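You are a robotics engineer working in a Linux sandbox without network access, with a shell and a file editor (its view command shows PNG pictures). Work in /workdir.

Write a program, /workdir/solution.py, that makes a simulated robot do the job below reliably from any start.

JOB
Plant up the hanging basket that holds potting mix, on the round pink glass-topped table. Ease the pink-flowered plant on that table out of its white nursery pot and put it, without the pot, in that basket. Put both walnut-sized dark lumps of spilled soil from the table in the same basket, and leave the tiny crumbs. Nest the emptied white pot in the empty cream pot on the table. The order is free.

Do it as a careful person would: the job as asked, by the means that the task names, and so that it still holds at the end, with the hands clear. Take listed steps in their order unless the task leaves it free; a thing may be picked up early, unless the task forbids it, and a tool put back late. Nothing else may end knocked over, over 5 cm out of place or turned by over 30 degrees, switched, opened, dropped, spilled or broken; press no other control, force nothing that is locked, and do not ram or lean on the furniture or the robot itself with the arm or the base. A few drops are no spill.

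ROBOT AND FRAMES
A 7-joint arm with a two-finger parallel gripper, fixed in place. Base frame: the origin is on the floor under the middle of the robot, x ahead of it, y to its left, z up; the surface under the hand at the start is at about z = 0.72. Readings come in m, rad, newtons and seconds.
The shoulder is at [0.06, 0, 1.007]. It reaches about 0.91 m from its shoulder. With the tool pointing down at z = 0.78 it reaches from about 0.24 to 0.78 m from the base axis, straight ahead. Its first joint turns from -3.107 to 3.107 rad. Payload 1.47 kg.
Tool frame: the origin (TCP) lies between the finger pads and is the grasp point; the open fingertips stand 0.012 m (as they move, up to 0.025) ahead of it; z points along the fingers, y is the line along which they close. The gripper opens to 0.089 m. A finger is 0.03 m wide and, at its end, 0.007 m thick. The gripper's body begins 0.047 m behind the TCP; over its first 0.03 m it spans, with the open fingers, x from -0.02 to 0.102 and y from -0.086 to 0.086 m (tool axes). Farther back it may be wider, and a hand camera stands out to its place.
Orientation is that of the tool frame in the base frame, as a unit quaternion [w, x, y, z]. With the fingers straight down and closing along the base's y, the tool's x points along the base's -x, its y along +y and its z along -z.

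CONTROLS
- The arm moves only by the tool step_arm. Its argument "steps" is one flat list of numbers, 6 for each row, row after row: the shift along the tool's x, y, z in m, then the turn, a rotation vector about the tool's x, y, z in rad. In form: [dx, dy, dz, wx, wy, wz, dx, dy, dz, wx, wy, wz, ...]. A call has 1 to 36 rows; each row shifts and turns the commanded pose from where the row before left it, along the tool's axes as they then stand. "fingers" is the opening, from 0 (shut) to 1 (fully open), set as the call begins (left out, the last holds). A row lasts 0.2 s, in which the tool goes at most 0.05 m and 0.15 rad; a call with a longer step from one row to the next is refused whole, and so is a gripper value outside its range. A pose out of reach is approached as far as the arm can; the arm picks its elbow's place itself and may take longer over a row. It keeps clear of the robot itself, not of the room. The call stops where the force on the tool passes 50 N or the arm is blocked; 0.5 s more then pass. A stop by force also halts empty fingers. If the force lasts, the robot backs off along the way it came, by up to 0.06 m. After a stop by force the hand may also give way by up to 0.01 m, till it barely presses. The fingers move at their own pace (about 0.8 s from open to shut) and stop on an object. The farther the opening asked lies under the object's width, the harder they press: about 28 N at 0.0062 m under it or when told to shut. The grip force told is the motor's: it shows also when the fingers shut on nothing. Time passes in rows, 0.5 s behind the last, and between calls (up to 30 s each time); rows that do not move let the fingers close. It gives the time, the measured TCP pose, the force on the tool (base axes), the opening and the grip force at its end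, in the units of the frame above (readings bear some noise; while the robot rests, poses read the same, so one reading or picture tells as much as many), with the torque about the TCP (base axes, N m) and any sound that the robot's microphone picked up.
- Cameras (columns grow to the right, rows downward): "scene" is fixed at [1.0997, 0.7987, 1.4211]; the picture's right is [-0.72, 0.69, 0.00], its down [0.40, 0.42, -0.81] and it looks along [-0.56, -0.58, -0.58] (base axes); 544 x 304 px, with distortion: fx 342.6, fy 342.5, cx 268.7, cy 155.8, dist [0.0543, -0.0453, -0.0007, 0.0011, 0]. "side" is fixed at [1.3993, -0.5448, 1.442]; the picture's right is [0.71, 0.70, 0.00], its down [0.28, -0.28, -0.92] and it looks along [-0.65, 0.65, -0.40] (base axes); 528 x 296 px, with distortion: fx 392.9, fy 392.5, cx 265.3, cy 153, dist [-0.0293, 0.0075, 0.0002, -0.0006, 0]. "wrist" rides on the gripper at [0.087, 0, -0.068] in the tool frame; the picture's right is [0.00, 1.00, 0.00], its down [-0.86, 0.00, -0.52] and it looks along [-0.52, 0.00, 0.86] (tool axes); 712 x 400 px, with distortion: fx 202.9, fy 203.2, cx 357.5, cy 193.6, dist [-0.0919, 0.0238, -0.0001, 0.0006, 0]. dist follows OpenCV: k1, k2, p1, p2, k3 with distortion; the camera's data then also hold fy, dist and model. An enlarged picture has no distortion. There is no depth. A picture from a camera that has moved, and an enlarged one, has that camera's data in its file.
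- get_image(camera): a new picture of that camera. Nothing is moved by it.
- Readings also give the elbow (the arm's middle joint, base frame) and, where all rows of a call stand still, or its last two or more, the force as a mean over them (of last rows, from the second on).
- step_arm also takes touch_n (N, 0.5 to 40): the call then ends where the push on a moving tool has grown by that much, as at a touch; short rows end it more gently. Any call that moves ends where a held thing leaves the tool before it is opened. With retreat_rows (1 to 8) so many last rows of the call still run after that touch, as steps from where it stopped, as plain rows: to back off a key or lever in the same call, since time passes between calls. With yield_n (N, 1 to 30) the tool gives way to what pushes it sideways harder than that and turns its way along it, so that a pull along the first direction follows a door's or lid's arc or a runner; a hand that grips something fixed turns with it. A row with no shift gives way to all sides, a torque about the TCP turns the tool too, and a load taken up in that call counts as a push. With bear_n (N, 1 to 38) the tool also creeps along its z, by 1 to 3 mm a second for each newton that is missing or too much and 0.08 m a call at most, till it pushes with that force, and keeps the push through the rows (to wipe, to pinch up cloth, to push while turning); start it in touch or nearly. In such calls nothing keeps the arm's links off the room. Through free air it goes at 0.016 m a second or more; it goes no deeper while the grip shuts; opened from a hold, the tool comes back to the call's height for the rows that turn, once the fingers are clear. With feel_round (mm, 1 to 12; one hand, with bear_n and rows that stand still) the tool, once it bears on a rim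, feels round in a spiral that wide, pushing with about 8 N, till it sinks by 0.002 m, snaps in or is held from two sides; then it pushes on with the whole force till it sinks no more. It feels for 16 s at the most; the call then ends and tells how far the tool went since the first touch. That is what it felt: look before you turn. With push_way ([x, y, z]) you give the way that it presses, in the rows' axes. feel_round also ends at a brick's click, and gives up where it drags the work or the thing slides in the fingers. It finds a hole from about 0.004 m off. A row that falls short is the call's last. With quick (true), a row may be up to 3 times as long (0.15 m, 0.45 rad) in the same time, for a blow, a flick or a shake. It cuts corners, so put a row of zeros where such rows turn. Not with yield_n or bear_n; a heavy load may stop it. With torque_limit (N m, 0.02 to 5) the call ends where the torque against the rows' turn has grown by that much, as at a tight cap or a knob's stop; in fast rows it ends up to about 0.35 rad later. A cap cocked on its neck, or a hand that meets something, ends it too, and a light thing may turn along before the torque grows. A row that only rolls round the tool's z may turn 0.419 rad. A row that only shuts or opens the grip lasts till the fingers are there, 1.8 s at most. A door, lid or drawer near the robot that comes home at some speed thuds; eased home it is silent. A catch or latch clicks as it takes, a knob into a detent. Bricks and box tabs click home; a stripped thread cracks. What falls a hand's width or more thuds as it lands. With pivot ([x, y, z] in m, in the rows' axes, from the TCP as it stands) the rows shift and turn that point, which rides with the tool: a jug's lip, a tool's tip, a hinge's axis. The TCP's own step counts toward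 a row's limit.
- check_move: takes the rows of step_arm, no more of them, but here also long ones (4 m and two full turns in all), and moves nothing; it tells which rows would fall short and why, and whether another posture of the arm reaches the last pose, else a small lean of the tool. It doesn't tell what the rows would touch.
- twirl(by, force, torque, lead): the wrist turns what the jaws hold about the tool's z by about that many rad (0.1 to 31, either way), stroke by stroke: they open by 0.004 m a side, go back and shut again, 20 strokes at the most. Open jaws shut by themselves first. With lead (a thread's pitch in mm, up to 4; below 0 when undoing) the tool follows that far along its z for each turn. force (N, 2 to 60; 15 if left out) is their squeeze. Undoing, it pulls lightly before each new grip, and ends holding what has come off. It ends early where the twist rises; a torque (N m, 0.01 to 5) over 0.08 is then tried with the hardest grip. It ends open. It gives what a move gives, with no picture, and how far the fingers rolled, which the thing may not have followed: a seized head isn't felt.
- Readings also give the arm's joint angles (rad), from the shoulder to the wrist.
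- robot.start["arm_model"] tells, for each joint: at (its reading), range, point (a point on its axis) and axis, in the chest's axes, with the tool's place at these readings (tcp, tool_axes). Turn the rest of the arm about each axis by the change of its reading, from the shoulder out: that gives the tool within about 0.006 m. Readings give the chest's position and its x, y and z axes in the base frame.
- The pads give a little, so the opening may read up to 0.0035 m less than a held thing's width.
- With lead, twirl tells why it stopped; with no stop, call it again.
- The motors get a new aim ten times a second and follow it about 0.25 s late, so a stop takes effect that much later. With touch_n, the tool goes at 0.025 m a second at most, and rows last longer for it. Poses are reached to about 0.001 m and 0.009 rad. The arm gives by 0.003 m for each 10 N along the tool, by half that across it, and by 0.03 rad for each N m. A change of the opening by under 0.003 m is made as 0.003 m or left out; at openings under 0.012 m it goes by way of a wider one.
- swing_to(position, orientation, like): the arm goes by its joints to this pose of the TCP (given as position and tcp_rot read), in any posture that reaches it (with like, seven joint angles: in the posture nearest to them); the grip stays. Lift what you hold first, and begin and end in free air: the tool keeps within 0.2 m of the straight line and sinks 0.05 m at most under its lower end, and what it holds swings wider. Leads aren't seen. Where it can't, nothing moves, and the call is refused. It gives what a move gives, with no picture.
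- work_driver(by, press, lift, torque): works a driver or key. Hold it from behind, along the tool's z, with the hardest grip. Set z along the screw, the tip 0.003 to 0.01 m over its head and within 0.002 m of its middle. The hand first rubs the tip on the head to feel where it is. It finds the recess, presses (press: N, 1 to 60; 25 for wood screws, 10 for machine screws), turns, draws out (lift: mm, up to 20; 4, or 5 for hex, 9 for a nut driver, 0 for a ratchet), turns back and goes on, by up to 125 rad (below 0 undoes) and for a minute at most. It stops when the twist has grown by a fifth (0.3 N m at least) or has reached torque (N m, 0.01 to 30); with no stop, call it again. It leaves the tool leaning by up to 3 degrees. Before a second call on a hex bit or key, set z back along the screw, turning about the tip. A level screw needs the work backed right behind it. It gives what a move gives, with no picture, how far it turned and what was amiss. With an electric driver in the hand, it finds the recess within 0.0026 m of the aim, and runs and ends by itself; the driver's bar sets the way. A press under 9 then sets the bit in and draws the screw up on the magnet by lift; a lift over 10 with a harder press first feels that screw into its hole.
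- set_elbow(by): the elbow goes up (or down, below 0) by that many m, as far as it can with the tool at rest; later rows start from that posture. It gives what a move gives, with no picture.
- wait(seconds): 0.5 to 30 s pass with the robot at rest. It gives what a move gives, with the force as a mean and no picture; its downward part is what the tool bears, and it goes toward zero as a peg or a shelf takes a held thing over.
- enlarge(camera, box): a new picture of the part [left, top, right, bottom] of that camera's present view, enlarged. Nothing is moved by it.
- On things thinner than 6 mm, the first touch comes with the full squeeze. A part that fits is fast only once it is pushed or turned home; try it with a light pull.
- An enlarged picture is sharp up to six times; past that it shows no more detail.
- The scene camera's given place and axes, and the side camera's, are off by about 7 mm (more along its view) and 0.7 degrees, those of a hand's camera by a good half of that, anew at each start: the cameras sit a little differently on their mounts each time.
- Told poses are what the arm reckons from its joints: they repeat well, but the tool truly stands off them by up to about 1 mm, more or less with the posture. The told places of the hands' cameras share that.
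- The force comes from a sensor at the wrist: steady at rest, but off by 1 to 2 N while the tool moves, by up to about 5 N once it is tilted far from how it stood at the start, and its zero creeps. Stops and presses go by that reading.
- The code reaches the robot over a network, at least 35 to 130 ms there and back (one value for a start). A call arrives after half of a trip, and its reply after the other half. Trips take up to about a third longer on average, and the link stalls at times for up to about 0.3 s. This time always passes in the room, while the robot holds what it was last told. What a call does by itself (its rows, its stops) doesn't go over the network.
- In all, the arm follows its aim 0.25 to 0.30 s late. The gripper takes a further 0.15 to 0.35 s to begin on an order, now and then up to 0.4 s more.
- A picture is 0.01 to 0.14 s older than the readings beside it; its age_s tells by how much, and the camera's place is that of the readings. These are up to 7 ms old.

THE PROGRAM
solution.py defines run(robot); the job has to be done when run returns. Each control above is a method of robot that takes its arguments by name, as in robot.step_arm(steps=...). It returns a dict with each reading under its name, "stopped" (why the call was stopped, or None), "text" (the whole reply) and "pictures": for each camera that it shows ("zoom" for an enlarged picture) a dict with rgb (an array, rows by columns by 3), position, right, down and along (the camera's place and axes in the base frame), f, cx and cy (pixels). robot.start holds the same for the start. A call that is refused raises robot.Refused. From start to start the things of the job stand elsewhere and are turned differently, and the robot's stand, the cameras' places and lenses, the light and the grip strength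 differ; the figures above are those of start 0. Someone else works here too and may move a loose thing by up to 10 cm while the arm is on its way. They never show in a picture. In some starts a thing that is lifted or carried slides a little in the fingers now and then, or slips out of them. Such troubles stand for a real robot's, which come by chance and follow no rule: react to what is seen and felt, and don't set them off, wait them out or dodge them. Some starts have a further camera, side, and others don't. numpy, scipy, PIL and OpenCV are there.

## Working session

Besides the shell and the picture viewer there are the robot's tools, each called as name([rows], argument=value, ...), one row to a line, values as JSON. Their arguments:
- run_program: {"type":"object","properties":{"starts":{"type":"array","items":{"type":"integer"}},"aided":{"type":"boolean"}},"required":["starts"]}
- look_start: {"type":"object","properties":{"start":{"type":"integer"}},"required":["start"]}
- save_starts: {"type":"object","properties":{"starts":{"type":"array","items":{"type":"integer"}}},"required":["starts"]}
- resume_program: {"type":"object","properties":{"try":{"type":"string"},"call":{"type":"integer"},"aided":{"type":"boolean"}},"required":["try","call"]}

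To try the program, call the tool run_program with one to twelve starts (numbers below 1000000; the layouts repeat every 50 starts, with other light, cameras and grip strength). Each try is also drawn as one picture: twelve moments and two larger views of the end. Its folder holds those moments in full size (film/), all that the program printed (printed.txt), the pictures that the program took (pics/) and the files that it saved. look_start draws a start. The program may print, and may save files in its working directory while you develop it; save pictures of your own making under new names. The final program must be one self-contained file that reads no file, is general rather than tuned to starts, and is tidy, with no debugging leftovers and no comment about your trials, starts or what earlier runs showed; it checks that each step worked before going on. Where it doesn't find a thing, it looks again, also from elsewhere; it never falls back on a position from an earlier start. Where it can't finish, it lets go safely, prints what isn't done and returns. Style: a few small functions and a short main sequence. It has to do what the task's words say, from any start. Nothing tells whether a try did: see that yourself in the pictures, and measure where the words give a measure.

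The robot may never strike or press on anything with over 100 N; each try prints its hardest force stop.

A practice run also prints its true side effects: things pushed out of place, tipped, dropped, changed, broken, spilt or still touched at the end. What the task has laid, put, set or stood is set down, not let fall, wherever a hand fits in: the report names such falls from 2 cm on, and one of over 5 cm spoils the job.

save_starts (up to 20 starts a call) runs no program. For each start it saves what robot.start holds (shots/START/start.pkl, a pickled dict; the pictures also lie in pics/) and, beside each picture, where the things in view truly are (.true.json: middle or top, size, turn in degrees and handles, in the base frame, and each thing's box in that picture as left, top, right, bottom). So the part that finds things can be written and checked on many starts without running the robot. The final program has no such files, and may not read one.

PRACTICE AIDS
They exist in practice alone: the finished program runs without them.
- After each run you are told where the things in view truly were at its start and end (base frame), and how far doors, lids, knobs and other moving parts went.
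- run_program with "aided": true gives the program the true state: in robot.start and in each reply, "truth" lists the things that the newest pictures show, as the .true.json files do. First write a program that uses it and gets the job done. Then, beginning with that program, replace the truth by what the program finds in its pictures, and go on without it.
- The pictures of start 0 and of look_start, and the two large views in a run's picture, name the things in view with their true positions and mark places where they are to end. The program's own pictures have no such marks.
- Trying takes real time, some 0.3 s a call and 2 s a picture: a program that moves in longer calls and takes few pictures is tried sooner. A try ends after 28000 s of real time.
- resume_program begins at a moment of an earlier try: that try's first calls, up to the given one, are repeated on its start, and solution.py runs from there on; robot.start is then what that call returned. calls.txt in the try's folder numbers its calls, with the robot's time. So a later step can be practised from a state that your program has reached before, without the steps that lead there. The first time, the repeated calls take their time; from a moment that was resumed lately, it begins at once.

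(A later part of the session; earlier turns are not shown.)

View /workdir/v/p.png

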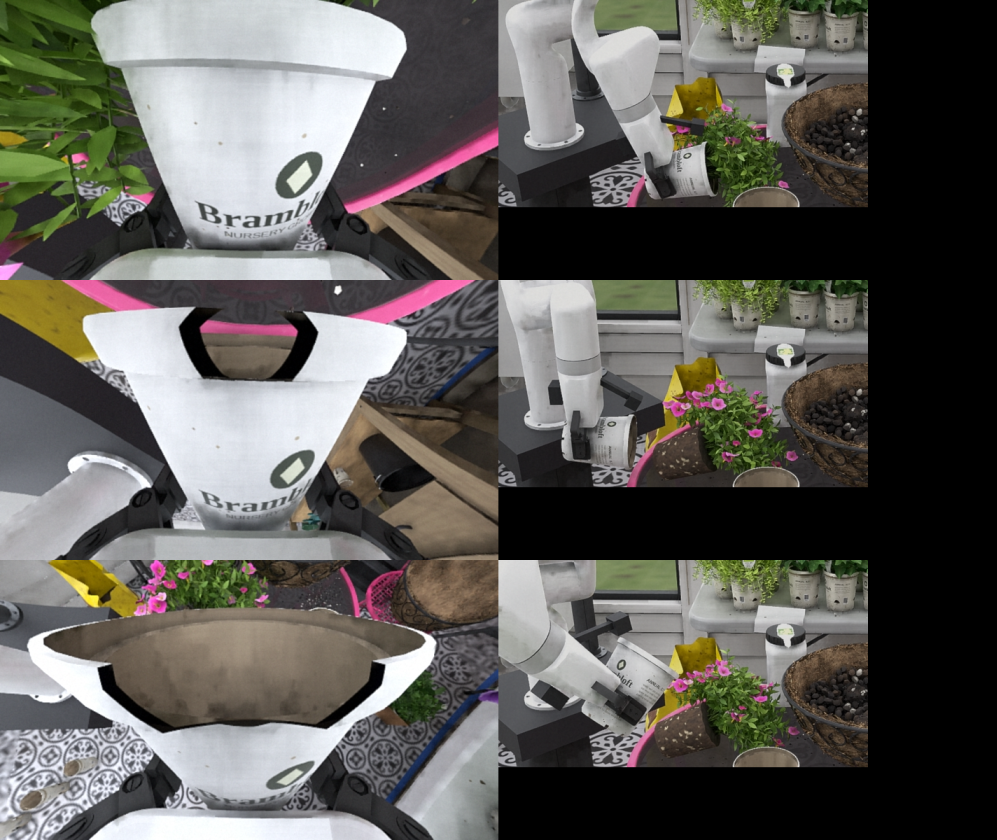

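```bash
cd /workdir; ls; echo ------; cat lib.py; echo ------; cat st0.py; echo ------; cat trial2.py; echo ------; cat com.py
```

```text
com.py
e1.py
e10.py
e11.py
e12.py
e13.py
e14.py
e15.py
e16.py
e17.py
e18.py
e19.py
e2.py
e20.py
e21.py
e22.py
e23.py
e24.py
e25.py
e26.py
e27.py
e28.py
e29.py
e3.py
e4.py
e5.py
e6.py
e7.py
e8.py
e9.py
kin1.py
kin2.py
lay.py
lib.py
mk.sh
ortho.py
pics
pics.py
pour.py
runs
shots
solution.py
st0.py
start0
tools.py
trial.py
trial2.py
v
------
import numpy as np, cv2, json
from scipy.spatial.transform import Rotation as Rot
LOG=open('log.txt','w')
def log(*a): print(*a,file=LOG,flush=True)
def rot_of(r):
    w,x,y,z=r['tcp_rot']; return Rot.from_quat([x,y,z,w]).as_matrix()
def rv2m(v): return Rot.from_rotvec(v).as_matrix()
def frame(az,pitch=0.0,roll=0.0):
    """fingers down, camera looking towards azimuth az; pitch leans the fingers towards az"""
    R=Rot.from_euler('z',az).as_matrix()@Rot.from_euler('y',-pitch).as_matrix()@np.diag([-1.,1,-1])
    return R@Rot.from_euler('z',roll).as_matrix()
class Kin:
    def __init__(s,st):
        m=st['arm_model']; c=np.array(st['chest position'])
        s.at=np.array(m['at']); s.lim=np.array(m['range']); s.pt=np.array(m['point'])+c
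        s.ax=np.array(m['axis']); s.ax/=np.linalg.norm(s.ax,axis=1)[:,None]
        s.p0=np.array(st['position']); s.R0=rot_of(st)
    def fk(s,q):
        R=np.eye(3); t=np.zeros(3); P=[];A=[]
        for Ri,pt,ax in zip(rv2m(s.ax*(q-s.at)[:,None]),s.pt,s.ax):
            P.append(R@pt+t); A.append(R@ax)
            t=t+R@(pt-Ri@pt); R=R@Ri
        return R@s.p0+t,R@s.R0,np.array(P),np.array(A)
    def ik(s,q,p,R,n=4):
        q=np.array(q,float)
        for _ in range(n):
            pc,Rc,P,A=s.fk(q)
            e=np.r_[p-pc,0.3*Rot.from_matrix(R@Rc.T).as_rotvec()]
            J=np.vstack([np.cross(A,pc-P).T,0.3*A.T]); J[:,2]*=0.3
            d=J.T@np.linalg.solve(J@J.T+1e-4*np.eye(6),e); d[2]*=0.3
            q+=d*min(1,0.4/max(np.abs(d).max(),1e-9))
        return q,np.linalg.norm(e)
class Arm:
    def __init__(s,robot):
        s.robot=robot; s.r=robot.start; s.kin=Kin(robot.start if 'arm_model' in robot.start and robot.start['time_s']==0 else ST0)
    @property
    def p(s): return np.array(s.r['position'])
    @property
    def R(s): return rot_of(s.r)
    @property
    def q(s): return np.array(s.r['joint angles'])
    @property
    def F(s): return np.array(s.r['ft_force'])
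    def path(s,p,R,step,turn):
        p0,R0=s.p,s.R; p=np.array(p,float)
        c=np.cross(R0[:,2],R[:,2]); sw=c/max(np.linalg.norm(c),1e-9)*np.arctan2(np.linalg.norm(c),R0[:,2]@R[:,2])
        tw=Rot.from_matrix((rv2m(sw)@R0).T@R).as_rotvec()[2]
        pose=lambda u,tw:(p0+u*(p-p0),rv2m(sw*u)@R0@rv2m([0,0,tw*u]))
        if np.linalg.norm(sw)+abs(tw)>0.1 or np.linalg.norm(p-p0)>0.1:
            q=s.q
            for u in np.linspace(0,1,9)[1:]: q,_=s.kin.ik(q,*pose(u,tw),2)
            if abs(q[6])>np.pi+0.1: tw-=np.sign(q[6])*2*np.pi
        n=max(1,int(np.ceil(max(np.linalg.norm(p-p0)/step,np.hypot(np.linalg.norm(sw),tw)/turn))))
        return [pose(i/n,tw) for i in range(n+1)]
    def go(s,p,R=None,step=0.04,turn=0.13,**k):
        R=s.R if R is None else R
        P=s.path(p,R,step,turn)
        rows=[np.r_[a[1].T@(b[0]-a[0]),Rot.from_matrix(a[1].T@b[1]).as_rotvec()] for a,b in zip(P,P[1:])]
        for i in range(0,len(rows),36):
            s.r=s.robot.step_arm(steps=[float(v) for r in rows[i:i+36] for v in r],**k)
            if s.r['stopped']: break
        s.log('go',p)
        e=np.linalg.norm(s.p-p); er=np.linalg.norm(Rot.from_matrix(s.R.T@R).as_rotvec())
        if not s.r['stopped'] and (e>0.006 or er>0.04): log('   SHORT',round(e,3),round(er,3),s.r['joint angles'],s.r['text'][:200].replace('\n',' '))
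        return s.r
    def grip(s,w,n=1):
        s.r=s.robot.step_arm(steps=[0.]*6*n,fingers=float(np.clip(w/0.089,0,1))); s.log('grip %.4f'%w)
    def wait(s,t=0.5):
        s.r=s.robot.wait(seconds=t); s.log('wait')
    def log(s,tag,p=None):
        r=s.r
        log(tag,'->',np.round(r['position'],3),'F',r['ft_force'],'T',r['wrist_torque'],'w',r['grip_width'],r['finger_force'],(r['stopped'] or '')[8:50],*[ r[k] for k in r if 'sound' in k],state(r))
def thing(r,name):
    return [t for t in r.get('truth',[]) if t['name']==name]
def state(r):
    pl=thing(r,'pink calibrachoa plant'); po=thing(r,'pink calibrachoa nursery pot'); sh=thing(r,'pink calibrachoa shoots')
    if not pl: return ''
    pl=pl[0]; o={}
    for t in sh:
        d=np.array(t['pivot'])-pl['centre']; ax=t['axis']
        o[int(round((np.degrees(np.arctan2(-ax[0],ax[1]))-pl['yaw']-45)/90))%4]=t['now']
    return '| pl %s y%d t%d'%(pl['centre'],pl['yaw'],pl['tilt'])+(' pot %s t%d'%(po[0]['centre'],po[0]['tilt']) if po else '')+' sh '+' '.join(str(o.get(i,'-')) for i in range(4))
def which(robot):
    import pickle
    return STARTS[round(robot.start['position'][0],3),round(robot.start['position'][1],3)]
STARTS= {(0.338, 0.413): 0, (0.377, 0.272): 1, (0.359, -0.105): 2, (0.373, 0.01): 3, (0.213, 0.411): 4, (0.387, 0.055): 5, (0.391, -0.043): 6, (0.364, 0.018): 7, (0.366, 0.139): 8, (0.294, 0.126): 9, (0.291, 0.36): 10, (0.336, 0.415): 11, (0.44, 0.185): 12, (0.335, 0.143): 13, (0.417, 0.25): 14, (0.354, -0.101): 15, (0.39, -0.028): 16, (0.38, -0.043): 17, (0.361, 0.152): 18, (0.383, -0.08): 19, (0.397, 0.253): 20, (0.303, 0.103): 21, (0.381, 0.075): 22, (0.313, 0.215): 23, (0.185, 0.307): 24, (0.374, 0.273): 25, (0.394, 0.033): 26, (0.346, 0.406): 27, (0.251, 0.441): 28, (0.388, 0.005): 29, (0.368, 0.31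): 30, (0.188, 0.413): 31, (0.352, 0.267): 32, (0.377, 0.105): 33, (0.377, 0.378): 34, (0.383, -0.083): 35, (0.216, 0.423): 36, (0.12, 0.447): 37, (0.384, 0.079): 38, (0.372, 0.121): 39, (0.22, 0.411): 40, (0.474, 0.246): 41, (0.249, 0.333): 42, (0.438, 0.176): 43, (0.344, 0.246): 44, (0.356, 0.398): 45, (0.409, 0.051): 46, (0.383, -0.021): 47, (0.36, 0.155): 48, (0.372, 0.275): 49}
------
ST0={'arm_model': {'at': [0.97564, 0.08762, 0.00279, 1.50901, -0.00105, 1.54601, -2.16386], 'range': [[-3.05433, 3.05433], [-2.02458, 2.05949], [-3.05433, 3.05433], [-0.05236, 3.15905], [-3.05433, 3.05433], [-1.65806, 3.10669], [-3.05433, 3.05433]], 'point': [[0.06, 0.0, 0.0], [0.06, 0.0, 0.0], [0.0744, 0.0212, 0.2919], [0.1036, 0.0646, 0.2873], [0.2959, 0.3503, 0.3559], [0.2959, 0.3503, 0.3559], [0.3383, 0.4132, 0.2589]], 'axis': [[0.0, 0.0, 1.0], [-0.8281, 0.5606, 0.0], [0.049, 0.0724, 0.9962], [-0.8296, 0.5583, 0.0002], [0.5582, 0.8293, -0.0258], [-0.8296, 0.5583, -0.0008], [0.0002, -0.0012, -1.0]], 'slides': [False, False, False, False, False, False, False], 'tcp': [0.3383, 0.413, 0.1091], 'tool_axes': [[-1.0, -0.0006, -0.0002], [-0.0006, 1.0, -0.0012], [0.0002, -0.0012, -1.0]]}, 'chest position': [-0.0001, -0.0, 1.0069], 'position': [0.3382, 0.4131, 1.116], 'tcp_rot': [0.0, -0.001, 1.0, -0.001]}
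------
def plant_pose(a):
    t=thing(a.r,'pink calibrachoa plant')
    if t: return np.array(t[0]['centre'][:2]),np.radians(t[0]['yaw']+45),t[0]['centre'][2],t[0]['tilt']
def follow(a,pts,R,step,**k):
    P=[a.p]
    for p in pts:
        p0=P[-1]; n=max(1,int(np.ceil(np.linalg.norm(p-p0)/step)))
        P+=[p0+(p-p0)*(i+1)/n for i in range(n)]
    rows=[np.r_[a.R.T@(q-p),0,0,0] for p,q in zip(P,P[1:])]
    for i in range(0,len(rows),36):
        a.r=a.robot.step_arm(steps=[float(v) for r in rows[i:i+36] for v in r],**k); a.log('follow')
        if a.r['stopped']: break
def shs(a): return ' '.join(str(int(round(float(x)))) if x!='-' else x for x in state(a.r).split('sh ')[1].split())
def trial(a,x,y,ang,pitch,xin=0.0,zend=0.90,flip=False,fmax=5,lift=0.025):
    P,yaw,z0,t0=plant_pose(a)
    if t0>8 or abs(z0-0.776)>0.006: print('toppled'); return False
    Rz=Rot.from_euler('z',yaw).as_matrix(); ez=np.array([0,0,1.])
    u=Rz@np.array([np.cos(np.radians(ang)),np.sin(np.radians(ang)),0])
    pr=np.radians(pitch)
    zt=-np.cos(pr)*ez+np.sin(pr)*u; yt=np.cos(pr)*u+np.sin(pr)*ez
    s=-1 if flip else 1
    R=np.column_stack([np.cross(s*yt,zt),s*yt,zt])
    tip=np.r_[P,0]+Rz@[x,y,0]
    tcp=lambda z: tip+[0,0,z]+0.0445*yt-0.012*zt-u*xin*np.clip((0.945-z)/0.015,0,1)
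    log('TRIAL',x,y,ang,pitch,xin)
    a.go(tcp(1.03),R,fingers=1.0); a.go(tcp(0.978),R)
    F0=a.F
    follow(a,[tcp(0.945)],R,0.002,touch_n=12)
    if a.r['stopped']: print('stuck',end=' ')
    else: follow(a,[tcp(0.93),tcp(zend)],R,0.002,touch_n=fmax)
    z=(a.p-0.0445*yt+0.012*zt)[2]; F=a.F-F0; s1=shs(a)
    w=0.089
    for i in range(4):
        w-=0.007 if i==0 else 0.004
        a.grip(w,1); a.wait()
        if a.r['finger_force']>18: break
    ws=a.r['grip_width']; p=a.p; s2=shs(a)+' %dN y%d'%(a.r['finger_force'],np.degrees(plant_pose(a)[1]-yaw))
    a.go(a.p+[0,0,lift],R,step=0.005); a.wait(1)
    w=a.r['grip_width']; Q,y2,z2,t2=plant_pose(a); res='%.3f/%dN rise %d t%d sh %s'%(w,a.r['finger_force'],(z2-0.776)*1000,t2,shs(a))
    if z2>0.785:
        for d in (0.0035,0.007,0.002):
            a.grip(w-d,1); f=a.r['finger_force']; a.wait(1); z2=plant_pose(a)[2]; res+=' %dN:%d'%(f,(z2-0.776)*1000)
            if z2<0.785: break
    if z2>0.785: a.go(p,R,step=0.005,touch_n=3)
    a.grip(0.089,1); a.go(a.p-zt*0.04+[0,0,0.04],R,step=0.01)
    Q,y2,_,_=plant_pose(a)
    print('%d %d a%d p%d in%d| z %.3f F %.1f sh %s| w %.3f sh %s| %s| mv %d %d'%(x*1e3,y*1e3,ang,pitch,xin*1e3,z,F[2],s1,ws,s2,res,np.linalg.norm(Q-P)*1e3,np.degrees(y2-yaw)))
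    return True
------
rad=np.radians; EZ=np.array([0,0,1.])
def quat(R):
    x,y,z,w=Rot.from_matrix(R).as_quat(); return [float(v) for v in (w,x,y,z)]
def dirv(az): return np.array([np.cos(az),np.sin(az),0])
def poses(a,P,**k):
    P=[(a.p,a.R)]+list(P)
    rows=[np.r_[s[1].T@(e[0]-s[0]),Rot.from_matrix(s[1].T@e[1]).as_rotvec()] for s,e in zip(P,P[1:])]
    for i in range(0,len(rows),36):
        a.r=a.robot.step_arm(steps=[float(v) for r in rows[i:i+36] for v in r],**k); a.log('poses')
        if a.r['stopped']: break
def squeeze(a,w,f):
    while w>0.012:
        w-=0.0031; a.grip(w,1)
        if a.r['finger_force']>f: break
    return w
def swing(a,p,R,like):
    a.r=a.robot.swing_to(position=[float(v) for v in p],orientation=quat(R),like=[float(v) for v in like]); a.log('swing'); log(a.q)
def up(az,b,roll=0): return frame(rad(az),rad(90-b),np.pi+rad(roll))
def pics(a,box=[110,90,290,210]):
    a.robot.get_image(camera='wrist'); a.robot.enlarge(camera='side',box=box)
```

```bash
cd /workdir; cat pour.py; echo -----; cat e29.py; echo ----; cat e18.py; echo; cat tools.py; cat pics.py
```

```text
TZ=0.72
def side(a,az,b,h,send,roll=50):
    P=plant_pose(a)[0]
    R=up(az,b); Rr=up(az,b+5,roll); u=dirv(rad(az)); p=np.r_[P,0.72+h]
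    log('SIDE',az,b,h)
    a.go(p-0.19*u+[0,0,0.33],up(az,90),fingers=0.0)
    a.go(p-0.19*u+[0,0,0.12],up(az,35,roll/2)); log(a.q)
    a.go(p-0.15*u+[0,0,0.03],Rr); log(a.q)
    a.go(p-0.075*u+[0,0,0.005],Rr,step=0.02)
    a.go(p-0.075*u,R,turn=0.08); log(a.q)
    a.grip(0.089,1)
    for s in [0.03,0.015,0.01,0.005,0.0]:
        if s>=send: a.go(p-s*u,R,step=0.004)
    log(a.q)
    return np.r_[P,0.72],u,R
def potpose(az,th,pt,where,tcp=(-0.009,0.037),brel=10):
    """tool pose with the pot tilted by th and its point pt=(F,A) at `where`"""
    u=dirv(rad(az)); t=rad(th); A=np.sin(t)*u+np.cos(t)*EZ; F=np.cos(t)*u-np.sin(t)*EZ
    return where+(tcp[0]-pt[0])*F+(tcp[1]-pt[1])*A, up(az,brel+th)
def rel(a):
    pl=thing(a.r,'pink calibrachoa plant'); po=thing(a.r,'pink calibrachoa nursery pot')
    if pl and po: log('      out %.3f'%np.linalg.norm(np.array(pl[0]['centre'])-po[0]['centre']),'b %.0f'%np.degrees(np.arctan2(-a.R[2,2],a.R[2,0])),np.round(a.q,2))
def axes(az,th):
    u=dirv(rad(az)); t=rad(th); return np.cos(t)*u-np.sin(t)*EZ,np.sin(t)*u+np.cos(t)*EZ
def plant_axis(a):
    pl=thing(a.r,'pink calibrachoa plant')[0]; sh=thing(a.r,'pink calibrachoa shoots')
    c=np.array(pl['centre']); ax=[np.array(s['axis']) for s in sh]
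    n=max((np.cross(x,y) for x in ax for y in ax),key=np.linalg.norm); n/=np.linalg.norm(n)
    return c,n*np.sign(n@(np.array(sh[0]['pivot'])-c))
def stand(a,S,az):
    k=dict(tcp=(0.003,0.038),brel=-3)
    a.go(a.p+[0,0,0.05],step=0.02)
    a.go(*potpose(az,40,(0,0),S+[0,0,0.09],**k)); rel(a)
    a.go(*potpose(az,15,(0.0375,0),S+0.0375*dirv(rad(az))+[0,0,0.02],**k)); rel(a)
    a.go(a.p-[0,0,0.025],step=0.004,touch_n=2)
    a.grip(0.089); a.go(a.p-0.08*dirv(rad(az)),step=0.008); rel(a)
    a.go(a.p-0.03*dirv(rad(az))+[0,0,0.2],up(az,50))
def plant(a,B,az1):
    a.robot.get_image(camera='scene'); a.wait()
    c,A=plant_axis(a); az=np.degrees(np.arctan2(A[1],A[0])); th=np.degrees(np.arccos(A[2])); log('plant',c,az,th)
    o=c-0.0525*A
    k=dict(tcp=(-0.1,0.0),brel=10); p,R=potpose(az,th,(0,0),o,**k)
    a.go(p*[1,1,0]+[0,0,1.0],R,fingers=1.0); a.go(p,R); a.robot.get_image(camera='wrist')
    for t in ((-0.03,0.005),(-0.006,0.02),(-0.002,0.035)):
        k=dict(tcp=t,brel=10); a.go(*potpose(az,th,(0,0),o,**k),step=0.008); rel(a)
    w=squeeze(a,0.083,14); a.wait(); pics(a,[100,100,280,220]); a.wait()
    e=(0.033,0); F,A=axes(az,th); E=o+0.033*F
    poses(a,[potpose(az+(az1-az)*s*s,th*(1-s),e,E+[0,0,0.06*s*s],**k) for s in np.linspace(0,0.8,13)[1:]]); rel(a)
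    a.go(*potpose(az1,15,(0,0),np.r_[E[:2],0.92],**k)); rel(a)
    a.go(*potpose(az1,15,(0,0),np.r_[B[:2],0.92],**k)); rel(a)
    a.go(*potpose(az1,15,(0,0),np.r_[B[:2],0.86],**k),step=0.02); rel(a); pics(a,[200,80,380,200]); a.wait()
    a.go(a.p-[0,0,0.1],step=0.004,touch_n=5); rel(a)
    a.grip(0.089); a.wait(); a.go(a.p-0.09*a.R[:,2],step=0.01); rel(a)
    a.go(a.p-0.06*a.R[:,2]+[0,0,0.1]); pics(a,[200,80,380,200]); a.wait()
def laydown(a,P,az0,az,E):
    k=dict(tcp=(-0.016,0.038),brel=12); e=(0.0375,0)
    E0=P+0.0375*dirv(rad(az0)); L=[]
    for s in np.linspace(0,1,15)[1:]:
        L.append(potpose(az0+(az-az0)*s,55*s,e,E0+(E-E0)*min(1,s*1.5)+[0,0,0.018],**k))
    poses(a,L[:7]); rel(a); poses(a,L[7:]); rel(a)
    poses(a,[potpose(az,55+17*s,e,E+[0,0,0.018-0.015*s],**k) for s in np.linspace(0,1,6)[1:]]); rel(a)
    a.grip(0.089); rel(a)
    k=dict(tcp=(-0.017,0.035),brel=-3); a.go(*potpose(az,74,e,E,**k),step=0.005,turn=0.05); rel(a)
    k=dict(tcp=(0.003,0.035),brel=-3); a.go(*potpose(az,74,e,E,**k),step=0.005); rel(a)
    a.grip(0.079); a.wait()
def pour(a,az,E):
    u=dirv(rad(az)); k=dict(tcp=(0.003,0.035),brel=-3)
    for x,z,th in ((0.116,0.03,84),(0.11,0.05,95),(0.08,0.052,95),(0.05,0.05,95),(0.03,0.035,95),(0.015,0.02,96),(0.0,0.004,97),(-0.02,0.003,97),(-0.045,0.03,95)):
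        a.go(*potpose(az,th,(0.0535,0.122),E+x*u+[0,0,z],**k),step=0.005,turn=0.04); rel(a)
-----
def run(robot):
    a=Arm(robot); B=np.array([0.679,0.379,0.72]); az0=128; az=50
    P,u,R=side(a,az0,12,0.038,0.015)
    a.grip(0.079); a.go(a.p+[0,0,0.018],step=0.01)
    E=B-0.435*dirv(rad(az))
    laydown(a,P,az0,az,E); pics(a,[100,100,280,220]); a.wait()
    pour(a,az,E); pics(a,[100,100,280,220]); a.wait()
    stand(a,np.array([0.57,-0.02,0.72]),90); pics(a,[100,100,280,220]); a.wait()
    c,A=plant_axis(a); log(c,A,[(s['axis'],s['centre']) for s in thing(a.r,'pink calibrachoa shoots')])
----
def run(robot):
    a=Arm(robot); a.kin=Kin(ST0)
    B=np.array([0.679,0.379]); p=np.array([0.571,0.04,0.7445]); R=frame(rad(-19+90+0))
    a.go([0.571,0.0,1.05],R,fingers=0.7); a.go(p+[0,0,0.06],R); robot.enlarge(camera='wrist',box=[280,130,440,220]); a.go(p,R,step=0.01)
    squeeze(a,0.05,9); a.wait()
    a.go(np.r_[p[:2],1.0],R)
    q=np.r_[B+0.1*dirv(rad(-70))[:2],1.0]; R=frame(rad(65),rad(20))
    a.go(q,R); a.go(q-[0,0,0.12],R); a.go(q-[0,0,0.24],R,step=0.004,touch_n=1.5)
    a.grip(a.r['grip_width']+0.012); a.go(q+[0,0,0.02],R); a.go(np.r_[B-[0.05,0.2],1.05],R)
    a.go([0.45,0.16,1.1],frame(rad(-45))); robot.get_image(camera='side'); a.wait()

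import json,pickle,glob,numpy as np,cv2
from PIL import Image
def truth(s):
    out={}
    for f in sorted(glob.glob(f'/workdir/shots/{s}/pics/*.true.json')):
        for t in json.load(open(f))['things']:
            out[(t['name'],tuple(t['centre']))]=t
    return list(out.values())
def start(s): return pickle.load(open(f'/workdir/shots/{s}/start.pkl','rb'))
def sheet(ims,cols,path,scale=1):
    h=max(i.shape[0] for i in ims); w=max(i.shape[1] for i in ims)
    rows=(len(ims)+cols-1)//cols
    S=np.zeros((rows*h,cols*w,3),np.uint8)
    for k,i in enumerate(ims):
        S[k//cols*h:k//cols*h+i.shape[0],k%cols*w:k%cols*w+i.shape[1]]=i
    if scale!=1: S=cv2.resize(S,None,fx=scale,fy=scale,interpolation=cv2.INTER_CUBIC if scale>1 else cv2.INTER_AREA)
    Image.fromarray(S).save(path)
import sys
from tools import *
d=sys.argv[1]; pat=sys.argv[2] if len(sys.argv)>2 else '*'; cols=int(sys.argv[3]) if len(sys.argv)>3 else 2; sc=float(sys.argv[4]) if len(sys.argv)>4 else 1
fs=[f for f in sorted(glob.glob(f'/workdir/runs/{d}/pics/{pat}.png')) if '/000_' not in f]
print([f.split('/')[-1] for f in fs])
sheet([np.array(Image.open(f).convert('RGB')) for f in fs],cols,'/workdir/v/p.png',sc)
```

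View /workdir/start0/pics/000_scene.png

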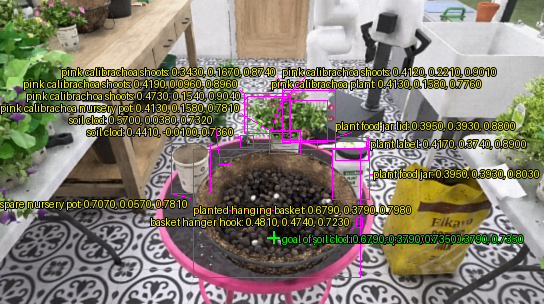

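```bash
cd /workdir; ls runs/041_start0 runs/041_start0/pics runs/041_start0/film; cat runs/041_start0/log.txt | cut -c1-230 | tail -90; python pics.py 041_start0 '*' 2 0.9
```

```text
runs/041_start0:
calls.txt
film
film.png
log.txt
pics
printed.txt
solution.py

runs/041_start0/film:
00_124s.png
01_131s.png
02_131s.png
03_140s.png
04_150s.png
05_157s.png
06_157s.png
07_167s.png
08_176s.png
09_187s.png
10_187s.png
11_194s.png

runs/041_start0/pics:
102_wrist.json
102_wrist.png
103_zoom.json
103_zoom.png
116_wrist.json
116_wrist.png
117_zoom.json
117_zoom.png
127_wrist.json
127_wrist.png
128_zoom.json
128_zoom.png
SIDE 128 12 0.038
go -> [0.53  0.008 1.088] F [0.1, -0.4, 0.4] T [0.04, 0.01, 0.0] w 0.0 20.4  | pl [0.413, 0.158, 0.776] y-45 t0 pot [0.413, 0.158, 0.781] t0 sh 0.1 0.2 0.2 0.1
go -> [0.531 0.008 0.878] F [0.8, 1.8, 0.4] T [-0.22, 0.03, 0.18] w 0.0 20.1  | pl [0.413, 0.158, 0.776] y-45 t0 pot [0.413, 0.158, 0.781] t0 sh 0.1 0.2 0.2 0.1
[-0.087  0.728 -0.248  1.424  0.642  1.871 -2.243]
go -> [0.506 0.04  0.787] F [0.9, 1.8, 1.3] T [-0.22, -0.08, 0.21] w 0.0 20.4  | pl [0.413, 0.158, 0.776] y-45 t0 pot [0.413, 0.158, 0.781] t0 sh 0.1 0.2 0.2 0.1
[-0.131  1.038 -0.202  1.328  0.771  1.979 -1.883]
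go -> [0.458 0.099 0.763] F [1.2, 2.1, 0.7] T [-0.18, -0.02, 0.26] w 0.0 19.8  | pl [0.413, 0.158, 0.776] y-45 t0 pot [0.413, 0.158, 0.781] t0 sh 0.1 0.2 0.2 0.1
go -> [0.46  0.099 0.758] F [1.2, 2.3, 1.1] T [-0.18, -0.06, 0.3] w 0.0 20.6  | pl [0.413, 0.158, 0.776] y-45 t0 pot [0.413, 0.158, 0.781] t0 sh 0.1 0.2 0.2 0.1
[-0.15   0.998 -0.044  1.56   0.747  1.824 -2.775]
grip 0.0890 -> [0.46  0.099 0.758] F [1.2, 1.9, 1.0] T [-0.18, -0.06, 0.26] w 0.0887 0.0  | pl [0.413, 0.158, 0.776] y-45 t0 pot [0.413, 0.158, 0.781] t0 sh 0.1 0.2 0.2 0.1
go -> [0.432 0.135 0.758] F [1.4, 1.7, 0.3] T [-0.09, 0.03, 0.25] w 0.0887 0.2  | pl [0.413, 0.158, 0.777] y-45 t1 pot [0.413, 0.158, 0.781] t0 sh 0.1 0.2 0.2 -9.7
go -> [0.422 0.146 0.758] F [1.5, 1.6, 0.7] T [-0.11, 0.01, 0.26] w 0.0887 0.0  | pl [0.411, 0.161, 0.778] y-44 t3 pot [0.412, 0.16, 0.782] t1 sh 0.1 0.2 0.2 -11.2
[-0.094  0.89  -0.007  1.785  0.799  1.693 -2.806]
grip 0.0790 -> [0.422 0.146 0.758] F [1.4, 2.1, 1.0] T [-0.12, 0.0, 0.27] w 0.0864 27.6  | pl [0.411, 0.161, 0.778] y-45 t2 pot [0.412, 0.16, 0.782] t1 sh 0.1 0.2 0.3 -11.7
go -> [0.422 0.146 0.777] F [1.2, 2.1, -2.8] T [-0.22, -0.09, 0.27] w 0.0864 27.1  | pl [0.41, 0.162, 0.796] y-45 t3 pot [0.411, 0.161, 0.8] t1 sh 0.1 0.2 0.3 -11.7
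poses -> [0.396 0.051 0.796] F [0.9, 2.2, -3.2] T [-0.2, 0.15, 0.11] w 0.0871 23.3  | pl [0.397, 0.072, 0.789] y-66 t64 pot [0.397, 0.075, 0.794] t63 sh -1.0 -3.0 -14.4 -1.5
      out 0.006 b 39 [-0.09  0.18 -0.22  2.54  1.04  1.09 -2.7 ]
poses -> [0.4   0.046 0.804] F [0.9, 0.6, -3.5] T [-0.05, 0.13, 0.04] w 0.0851 18.9  | pl [0.414, 0.063, 0.783] y-61 t70 pot [0.416, 0.066, 0.787] t70 sh -0.8 -18.7 -0.9 -1.4
      out 0.005 b 67 [ 0.07 -0.17  0.05  2.83  1.02  0.32 -1.7 ]
poses -> [0.415 0.06  0.793] F [-2.9, -2.5, 14.0] T [0.21, -0.04, -0.06] w 0.0828 13.9  | pl [0.427, 0.075, 0.769] y-50 t77 pot [0.429, 0.077, 0.77] t79 sh -6.1 -32.8 -3.7 -15.2
      out 0.003 b 83 [-0.06 -0.05  0.22  2.72  0.22  0.39 -0.91]
grip 0.0890 -> [0.414 0.06  0.793] F [0.0, -0.4, -0.4] T [0.04, 0.01, 0.01] w 0.0887 0.0  | pl [0.428, 0.076, 0.77] y-50 t76 pot [0.429, 0.078, 0.77] t79 sh -1.5 -31.1 -1.2 -14.9
      out 0.002 b 83 [-0.06 -0.05  0.22  2.72  0.22  0.39 -0.91]
go -> [0.41  0.06  0.775] F [1.1, -1.2, 3.3] T [-0.03, -0.01, -0.04] w 0.0893 0.5  | pl [0.426, 0.078, 0.769] y-51 t76 pot [0.427, 0.08, 0.77] t79 sh -1.5 -31.4 -1.1 -2.2
   SHORT 0.007 0.01 [0.0, -0.003, 0.209, 2.765, 1.021, 0.234, -1.648] time_s: 154.9 position: [0.4098, 0.0596, 0.7752] tcp_rot: [-0.069, 0.894, 0.419, 0.145] ft_force: [1.1, -1.2, 3.3] wrist_torque: [-0.03, -0.01, -0.04] grip_widt
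      out 0.002 b 72 [ 0.   -0.    0.21  2.76  1.02  0.23 -1.65]
go -> [0.413 0.065 0.762] F [-0.3, -0.7, 1.8] T [-0.05, 0.03, 0.01] w 0.0896 0.4  | pl [0.426, 0.081, 0.769] y-51 t76 pot [0.427, 0.082, 0.769] t80 sh -2.3 -31.4 -0.7 -2.1
      out 0.001 b 71 [ 0.01  0.07  0.23  2.73  1.16  0.2  -1.76]
grip 0.0790 -> [0.414 0.065 0.762] F [-0.5, 0.9, 2.7] T [-0.09, 0.11, 0.0] w 0.0896 26.4  | pl [0.427, 0.081, 0.769] y-52 t76 pot [0.428, 0.082, 0.769] t79 sh -2.2 -31.3 -0.6 -2.1
wait -> [0.414 0.065 0.762] F [-0.3, 0.9, 2.4] T [-0.08, 0.06, 0.0] w 0.0896 25.6  | pl [0.427, 0.081, 0.769] y-52 t76 pot [0.428, 0.082, 0.769] t79 sh -2.2 -31.4 -0.6 -2.1
wait -> [0.414 0.065 0.762] F [0.1, 0.8, 2.6] T [-0.08, 0.05, 0.01] w 0.0896 26.4  | pl [0.427, 0.081, 0.769] y-52 t76 pot [0.428, 0.082, 0.769] t79 sh -2.2 -31.4 -0.6 -2.1
go -> [0.415 0.064 0.79 ] F [0.5, 0.4, -2.6] T [0.02, 0.01, 0.0] w 0.088 26.5  | pl [0.43, 0.082, 0.791] y-45 t86 pot [0.43, 0.082, 0.793] t88 sh -0.5 -32.9 -0.6 -2.1
      out 0.002 b 81 [-0.01 -0.04  0.18  2.73  0.33  0.35 -1.  ]
go -> [0.417 0.067 0.828] F [0.1, -0.8, -2.2] T [0.09, -0.01, -0.03] w 0.0848 19.2  | pl [0.443, 0.096, 0.82] y-41 t96 pot [0.432, 0.086, 0.825] t97 sh -21.5 0.1 -2.1 -0.9
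      out 0.016 b 92 [-0.04 -0.09  0.23  2.59 -0.    0.67 -0.67]
go -> [0.398 0.045 0.83 ] F [0.3, -0.2, -1.8] T [0.0, 0.07, -0.02] w 0.0841 16.3  | pl [0.443, 0.094, 0.816] y-43 t94 pot [0.412, 0.063, 0.827] t95 sh -14.6 -4.5 -1.9 -1.0
      out 0.045 b 92 [-0.05 -0.17  0.2   2.66  0.01  0.67 -0.74]
go -> [0.379 0.022 0.828] F [0.4, -0.4, -2.1] T [0.04, 0.07, 0.0] w 0.0841 16.3  | pl [0.439, 0.086, 0.812] y-44 t91 pot [0.393, 0.04, 0.825] t95 sh -13.0 -6.7 -1.9 -1.0
      out 0.066 b 92 [-0.07 -0.24  0.16  2.74  0.02  0.67 -0.8 ]
go -> [0.366 0.005 0.812] F [0.4, -0.5, -2.3] T [-0.01, 0.12, -0.01] w 0.0835 16.0  | pl [0.433, 0.075, 0.798] y-47 t83 pot [0.381, 0.024, 0.809] t97 sh -8.8 -7.5 -1.1 -1.8
      out 0.074 b 92 [-0.09 -0.24  0.13  2.8   0.01  0.6  -0.85]
go -> [ 0.357 -0.004  0.8  ] F [-0.3, 0.3, 0.0] T [-0.04, -0.05, 0.0] w 0.0844 17.7  | pl [0.439, 0.085, 0.77] y-51 t69 pot [0.371, 0.014, 0.795] t106 sh -8.9 -5.3 -0.9 -1.1
      out 0.101 b 93 [-0.11 -0.22  0.13  2.82 -0.03  0.57 -0.84]
go -> [ 0.348 -0.016  0.784] F [0.4, 0.0, 1.0] T [0.1, -0.02, 0.0] w 0.0841 15.8  | pl [0.44, 0.084, 0.77] y-51 t69 pot [0.363, 0.003, 0.78] t97 sh -10.4 -5.0 -1.1 -1.1
      out 0.112 b 94 [-0.14 -0.18  0.12  2.86 -0.07  0.5  -0.83]
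go -> [ 0.334 -0.032  0.784] F [0.0, -0.7, 0.6] T [0.1, -0.02, -0.02] w 0.0841 16.4  | pl [0.44, 0.084, 0.77] y-51 t69 pot [0.349, -0.013, 0.78] t97 sh -10.4 -5.0 -1.1 -1.1
      out 0.133 b 94 [-0.16 -0.22  0.08  2.89 -0.08  0.51 -0.88]
go -> [ 0.317 -0.051  0.808] F [-0.1, -0.1, -0.1] T [0.01, -0.02, -0.01] w 0.0841 16.2  | pl [0.44, 0.084, 0.77] y-51 t69 pot [0.332, -0.032, 0.805] t95 sh -10.4 -5.0 -1.1 -1.1
      out 0.162 b 92 [-0.18 -0.39 -0.    2.95 -0.06  0.61 -1.02]
wait -> [ 0.317 -0.051  0.808] F [0.1, -0.1, 0.0] T [0.0, 0.01, 0.0] w 0.0841 16.0  | pl [0.44, 0.084, 0.77] y-51 t69 pot [0.332, -0.032, 0.805] t95 sh -10.4 -5.0 -1.1 -1.1
go -> [ 0.317 -0.052  0.858] F [0.3, -0.4, -0.4] T [0.05, 0.05, -0.01] w 0.0841 16.0  | pl [0.44, 0.084, 0.77] y-51 t69 pot [0.332, -0.033, 0.855] t95 sh -10.4 -5.0 -1.1 -1.1
go -> [0.571 0.007 0.837] F [1.2, 1.7, -1.1] T [-0.06, 0.1, 0.1] w 0.0841 16.3  | pl [0.433, 0.093, 0.77] y-46 t69 pot [0.57, 0.024, 0.855] t40 sh -6.5 -14.1 -1.1 -10.9
      out 0.175 b 37 [-0.16  0.56 -0.2   1.84  0.98  1.37 -2.45]
go -> [ 0.57  -0.008  0.786] F [1.3, 2.9, -0.2] T [-0.11, 0.05, 0.16] w 0.0841 15.9  | pl [0.433, 0.093, 0.77] y-46 t69 pot [0.569, 0.0, 0.809] t15 sh -6.4 -14.1 -1.1 -1.7
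      out 0.169 b 12 [-0.4   0.94 -0.08  1.6   1.12  1.69 -2.63]
go -> [ 0.57  -0.006  0.766] F [1.8, 2.4, -0.4] T [-0.06, 0.06, 0.22] w 0.0841 15.6 in row 7: the force on the tool changed by | pl [0.433, 0.093, 0.77] y-46 t69 pot [0.569, 0.001, 0.789] t13 sh -6.4 -14.1 -1.1 -1.7
grip 0.0890 -> [ 0.57  -0.006  0.766] F [1.7, 2.5, -0.2] T [-0.05, 0.07, 0.21] w 0.0893 0.1  | pl [0.433, 0.093, 0.77] y-46 t69 pot [0.57, -0.001, 0.787] t11 sh -6.4 -14.1 -1.1 -1.7
go -> [ 0.569 -0.086  0.766] F [1.3, 2.6, 0.3] T [-0.07, 0.06, 0.19] w 0.0893 0.5  | pl [0.433, 0.093, 0.77] y-46 t69 pot [0.569, -0.08, 0.787] t8 sh -6.4 -14.1 -1.1 -1.7
      out 0.221 b 12 [-0.52  1.1  -0.1   1.35  1.04  1.8  -2.6 ]
go -> [ 0.57  -0.116  0.966] F [1.2, 2.2, 0.0] T [-0.27, 0.14, 0.1] w 0.0893 0.3  | pl [0.433, 0.093, 0.77] y-46 t69 pot [0.571, -0.098, 0.98] t46 sh -6.4 -14.1 -1.1 -1.7
wait -> [ 0.571 -0.116  0.966] F [1.1, 1.5, -0.4] T [-0.16, 0.12, 0.08] w 0.0893 0.1  | pl [0.433, 0.093, 0.77] y-46 t69 pot [0.571, -0.098, 0.98] t46 sh -6.4 -14.1 -1.1 -1.7
[0.433 0.093 0.77 ] [0.62778428 0.69470392 0.35110306] [([0.75, -0.42, -0.51], [0.525, 0.14, 0.856]), ([-0.2, 0.58, -0.79], [0.555, 0.161, 0.794]), ([0.2, -0.58, 0.79], [0.441, 0.196, 0.833]), ([-0.75, 0.42, 0.51], [0.508, 0.213, 
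['102_wrist.png', '103_zoom.png', '116_wrist.png', '117_zoom.png', '127_wrist.png', '128_zoom.png']
```

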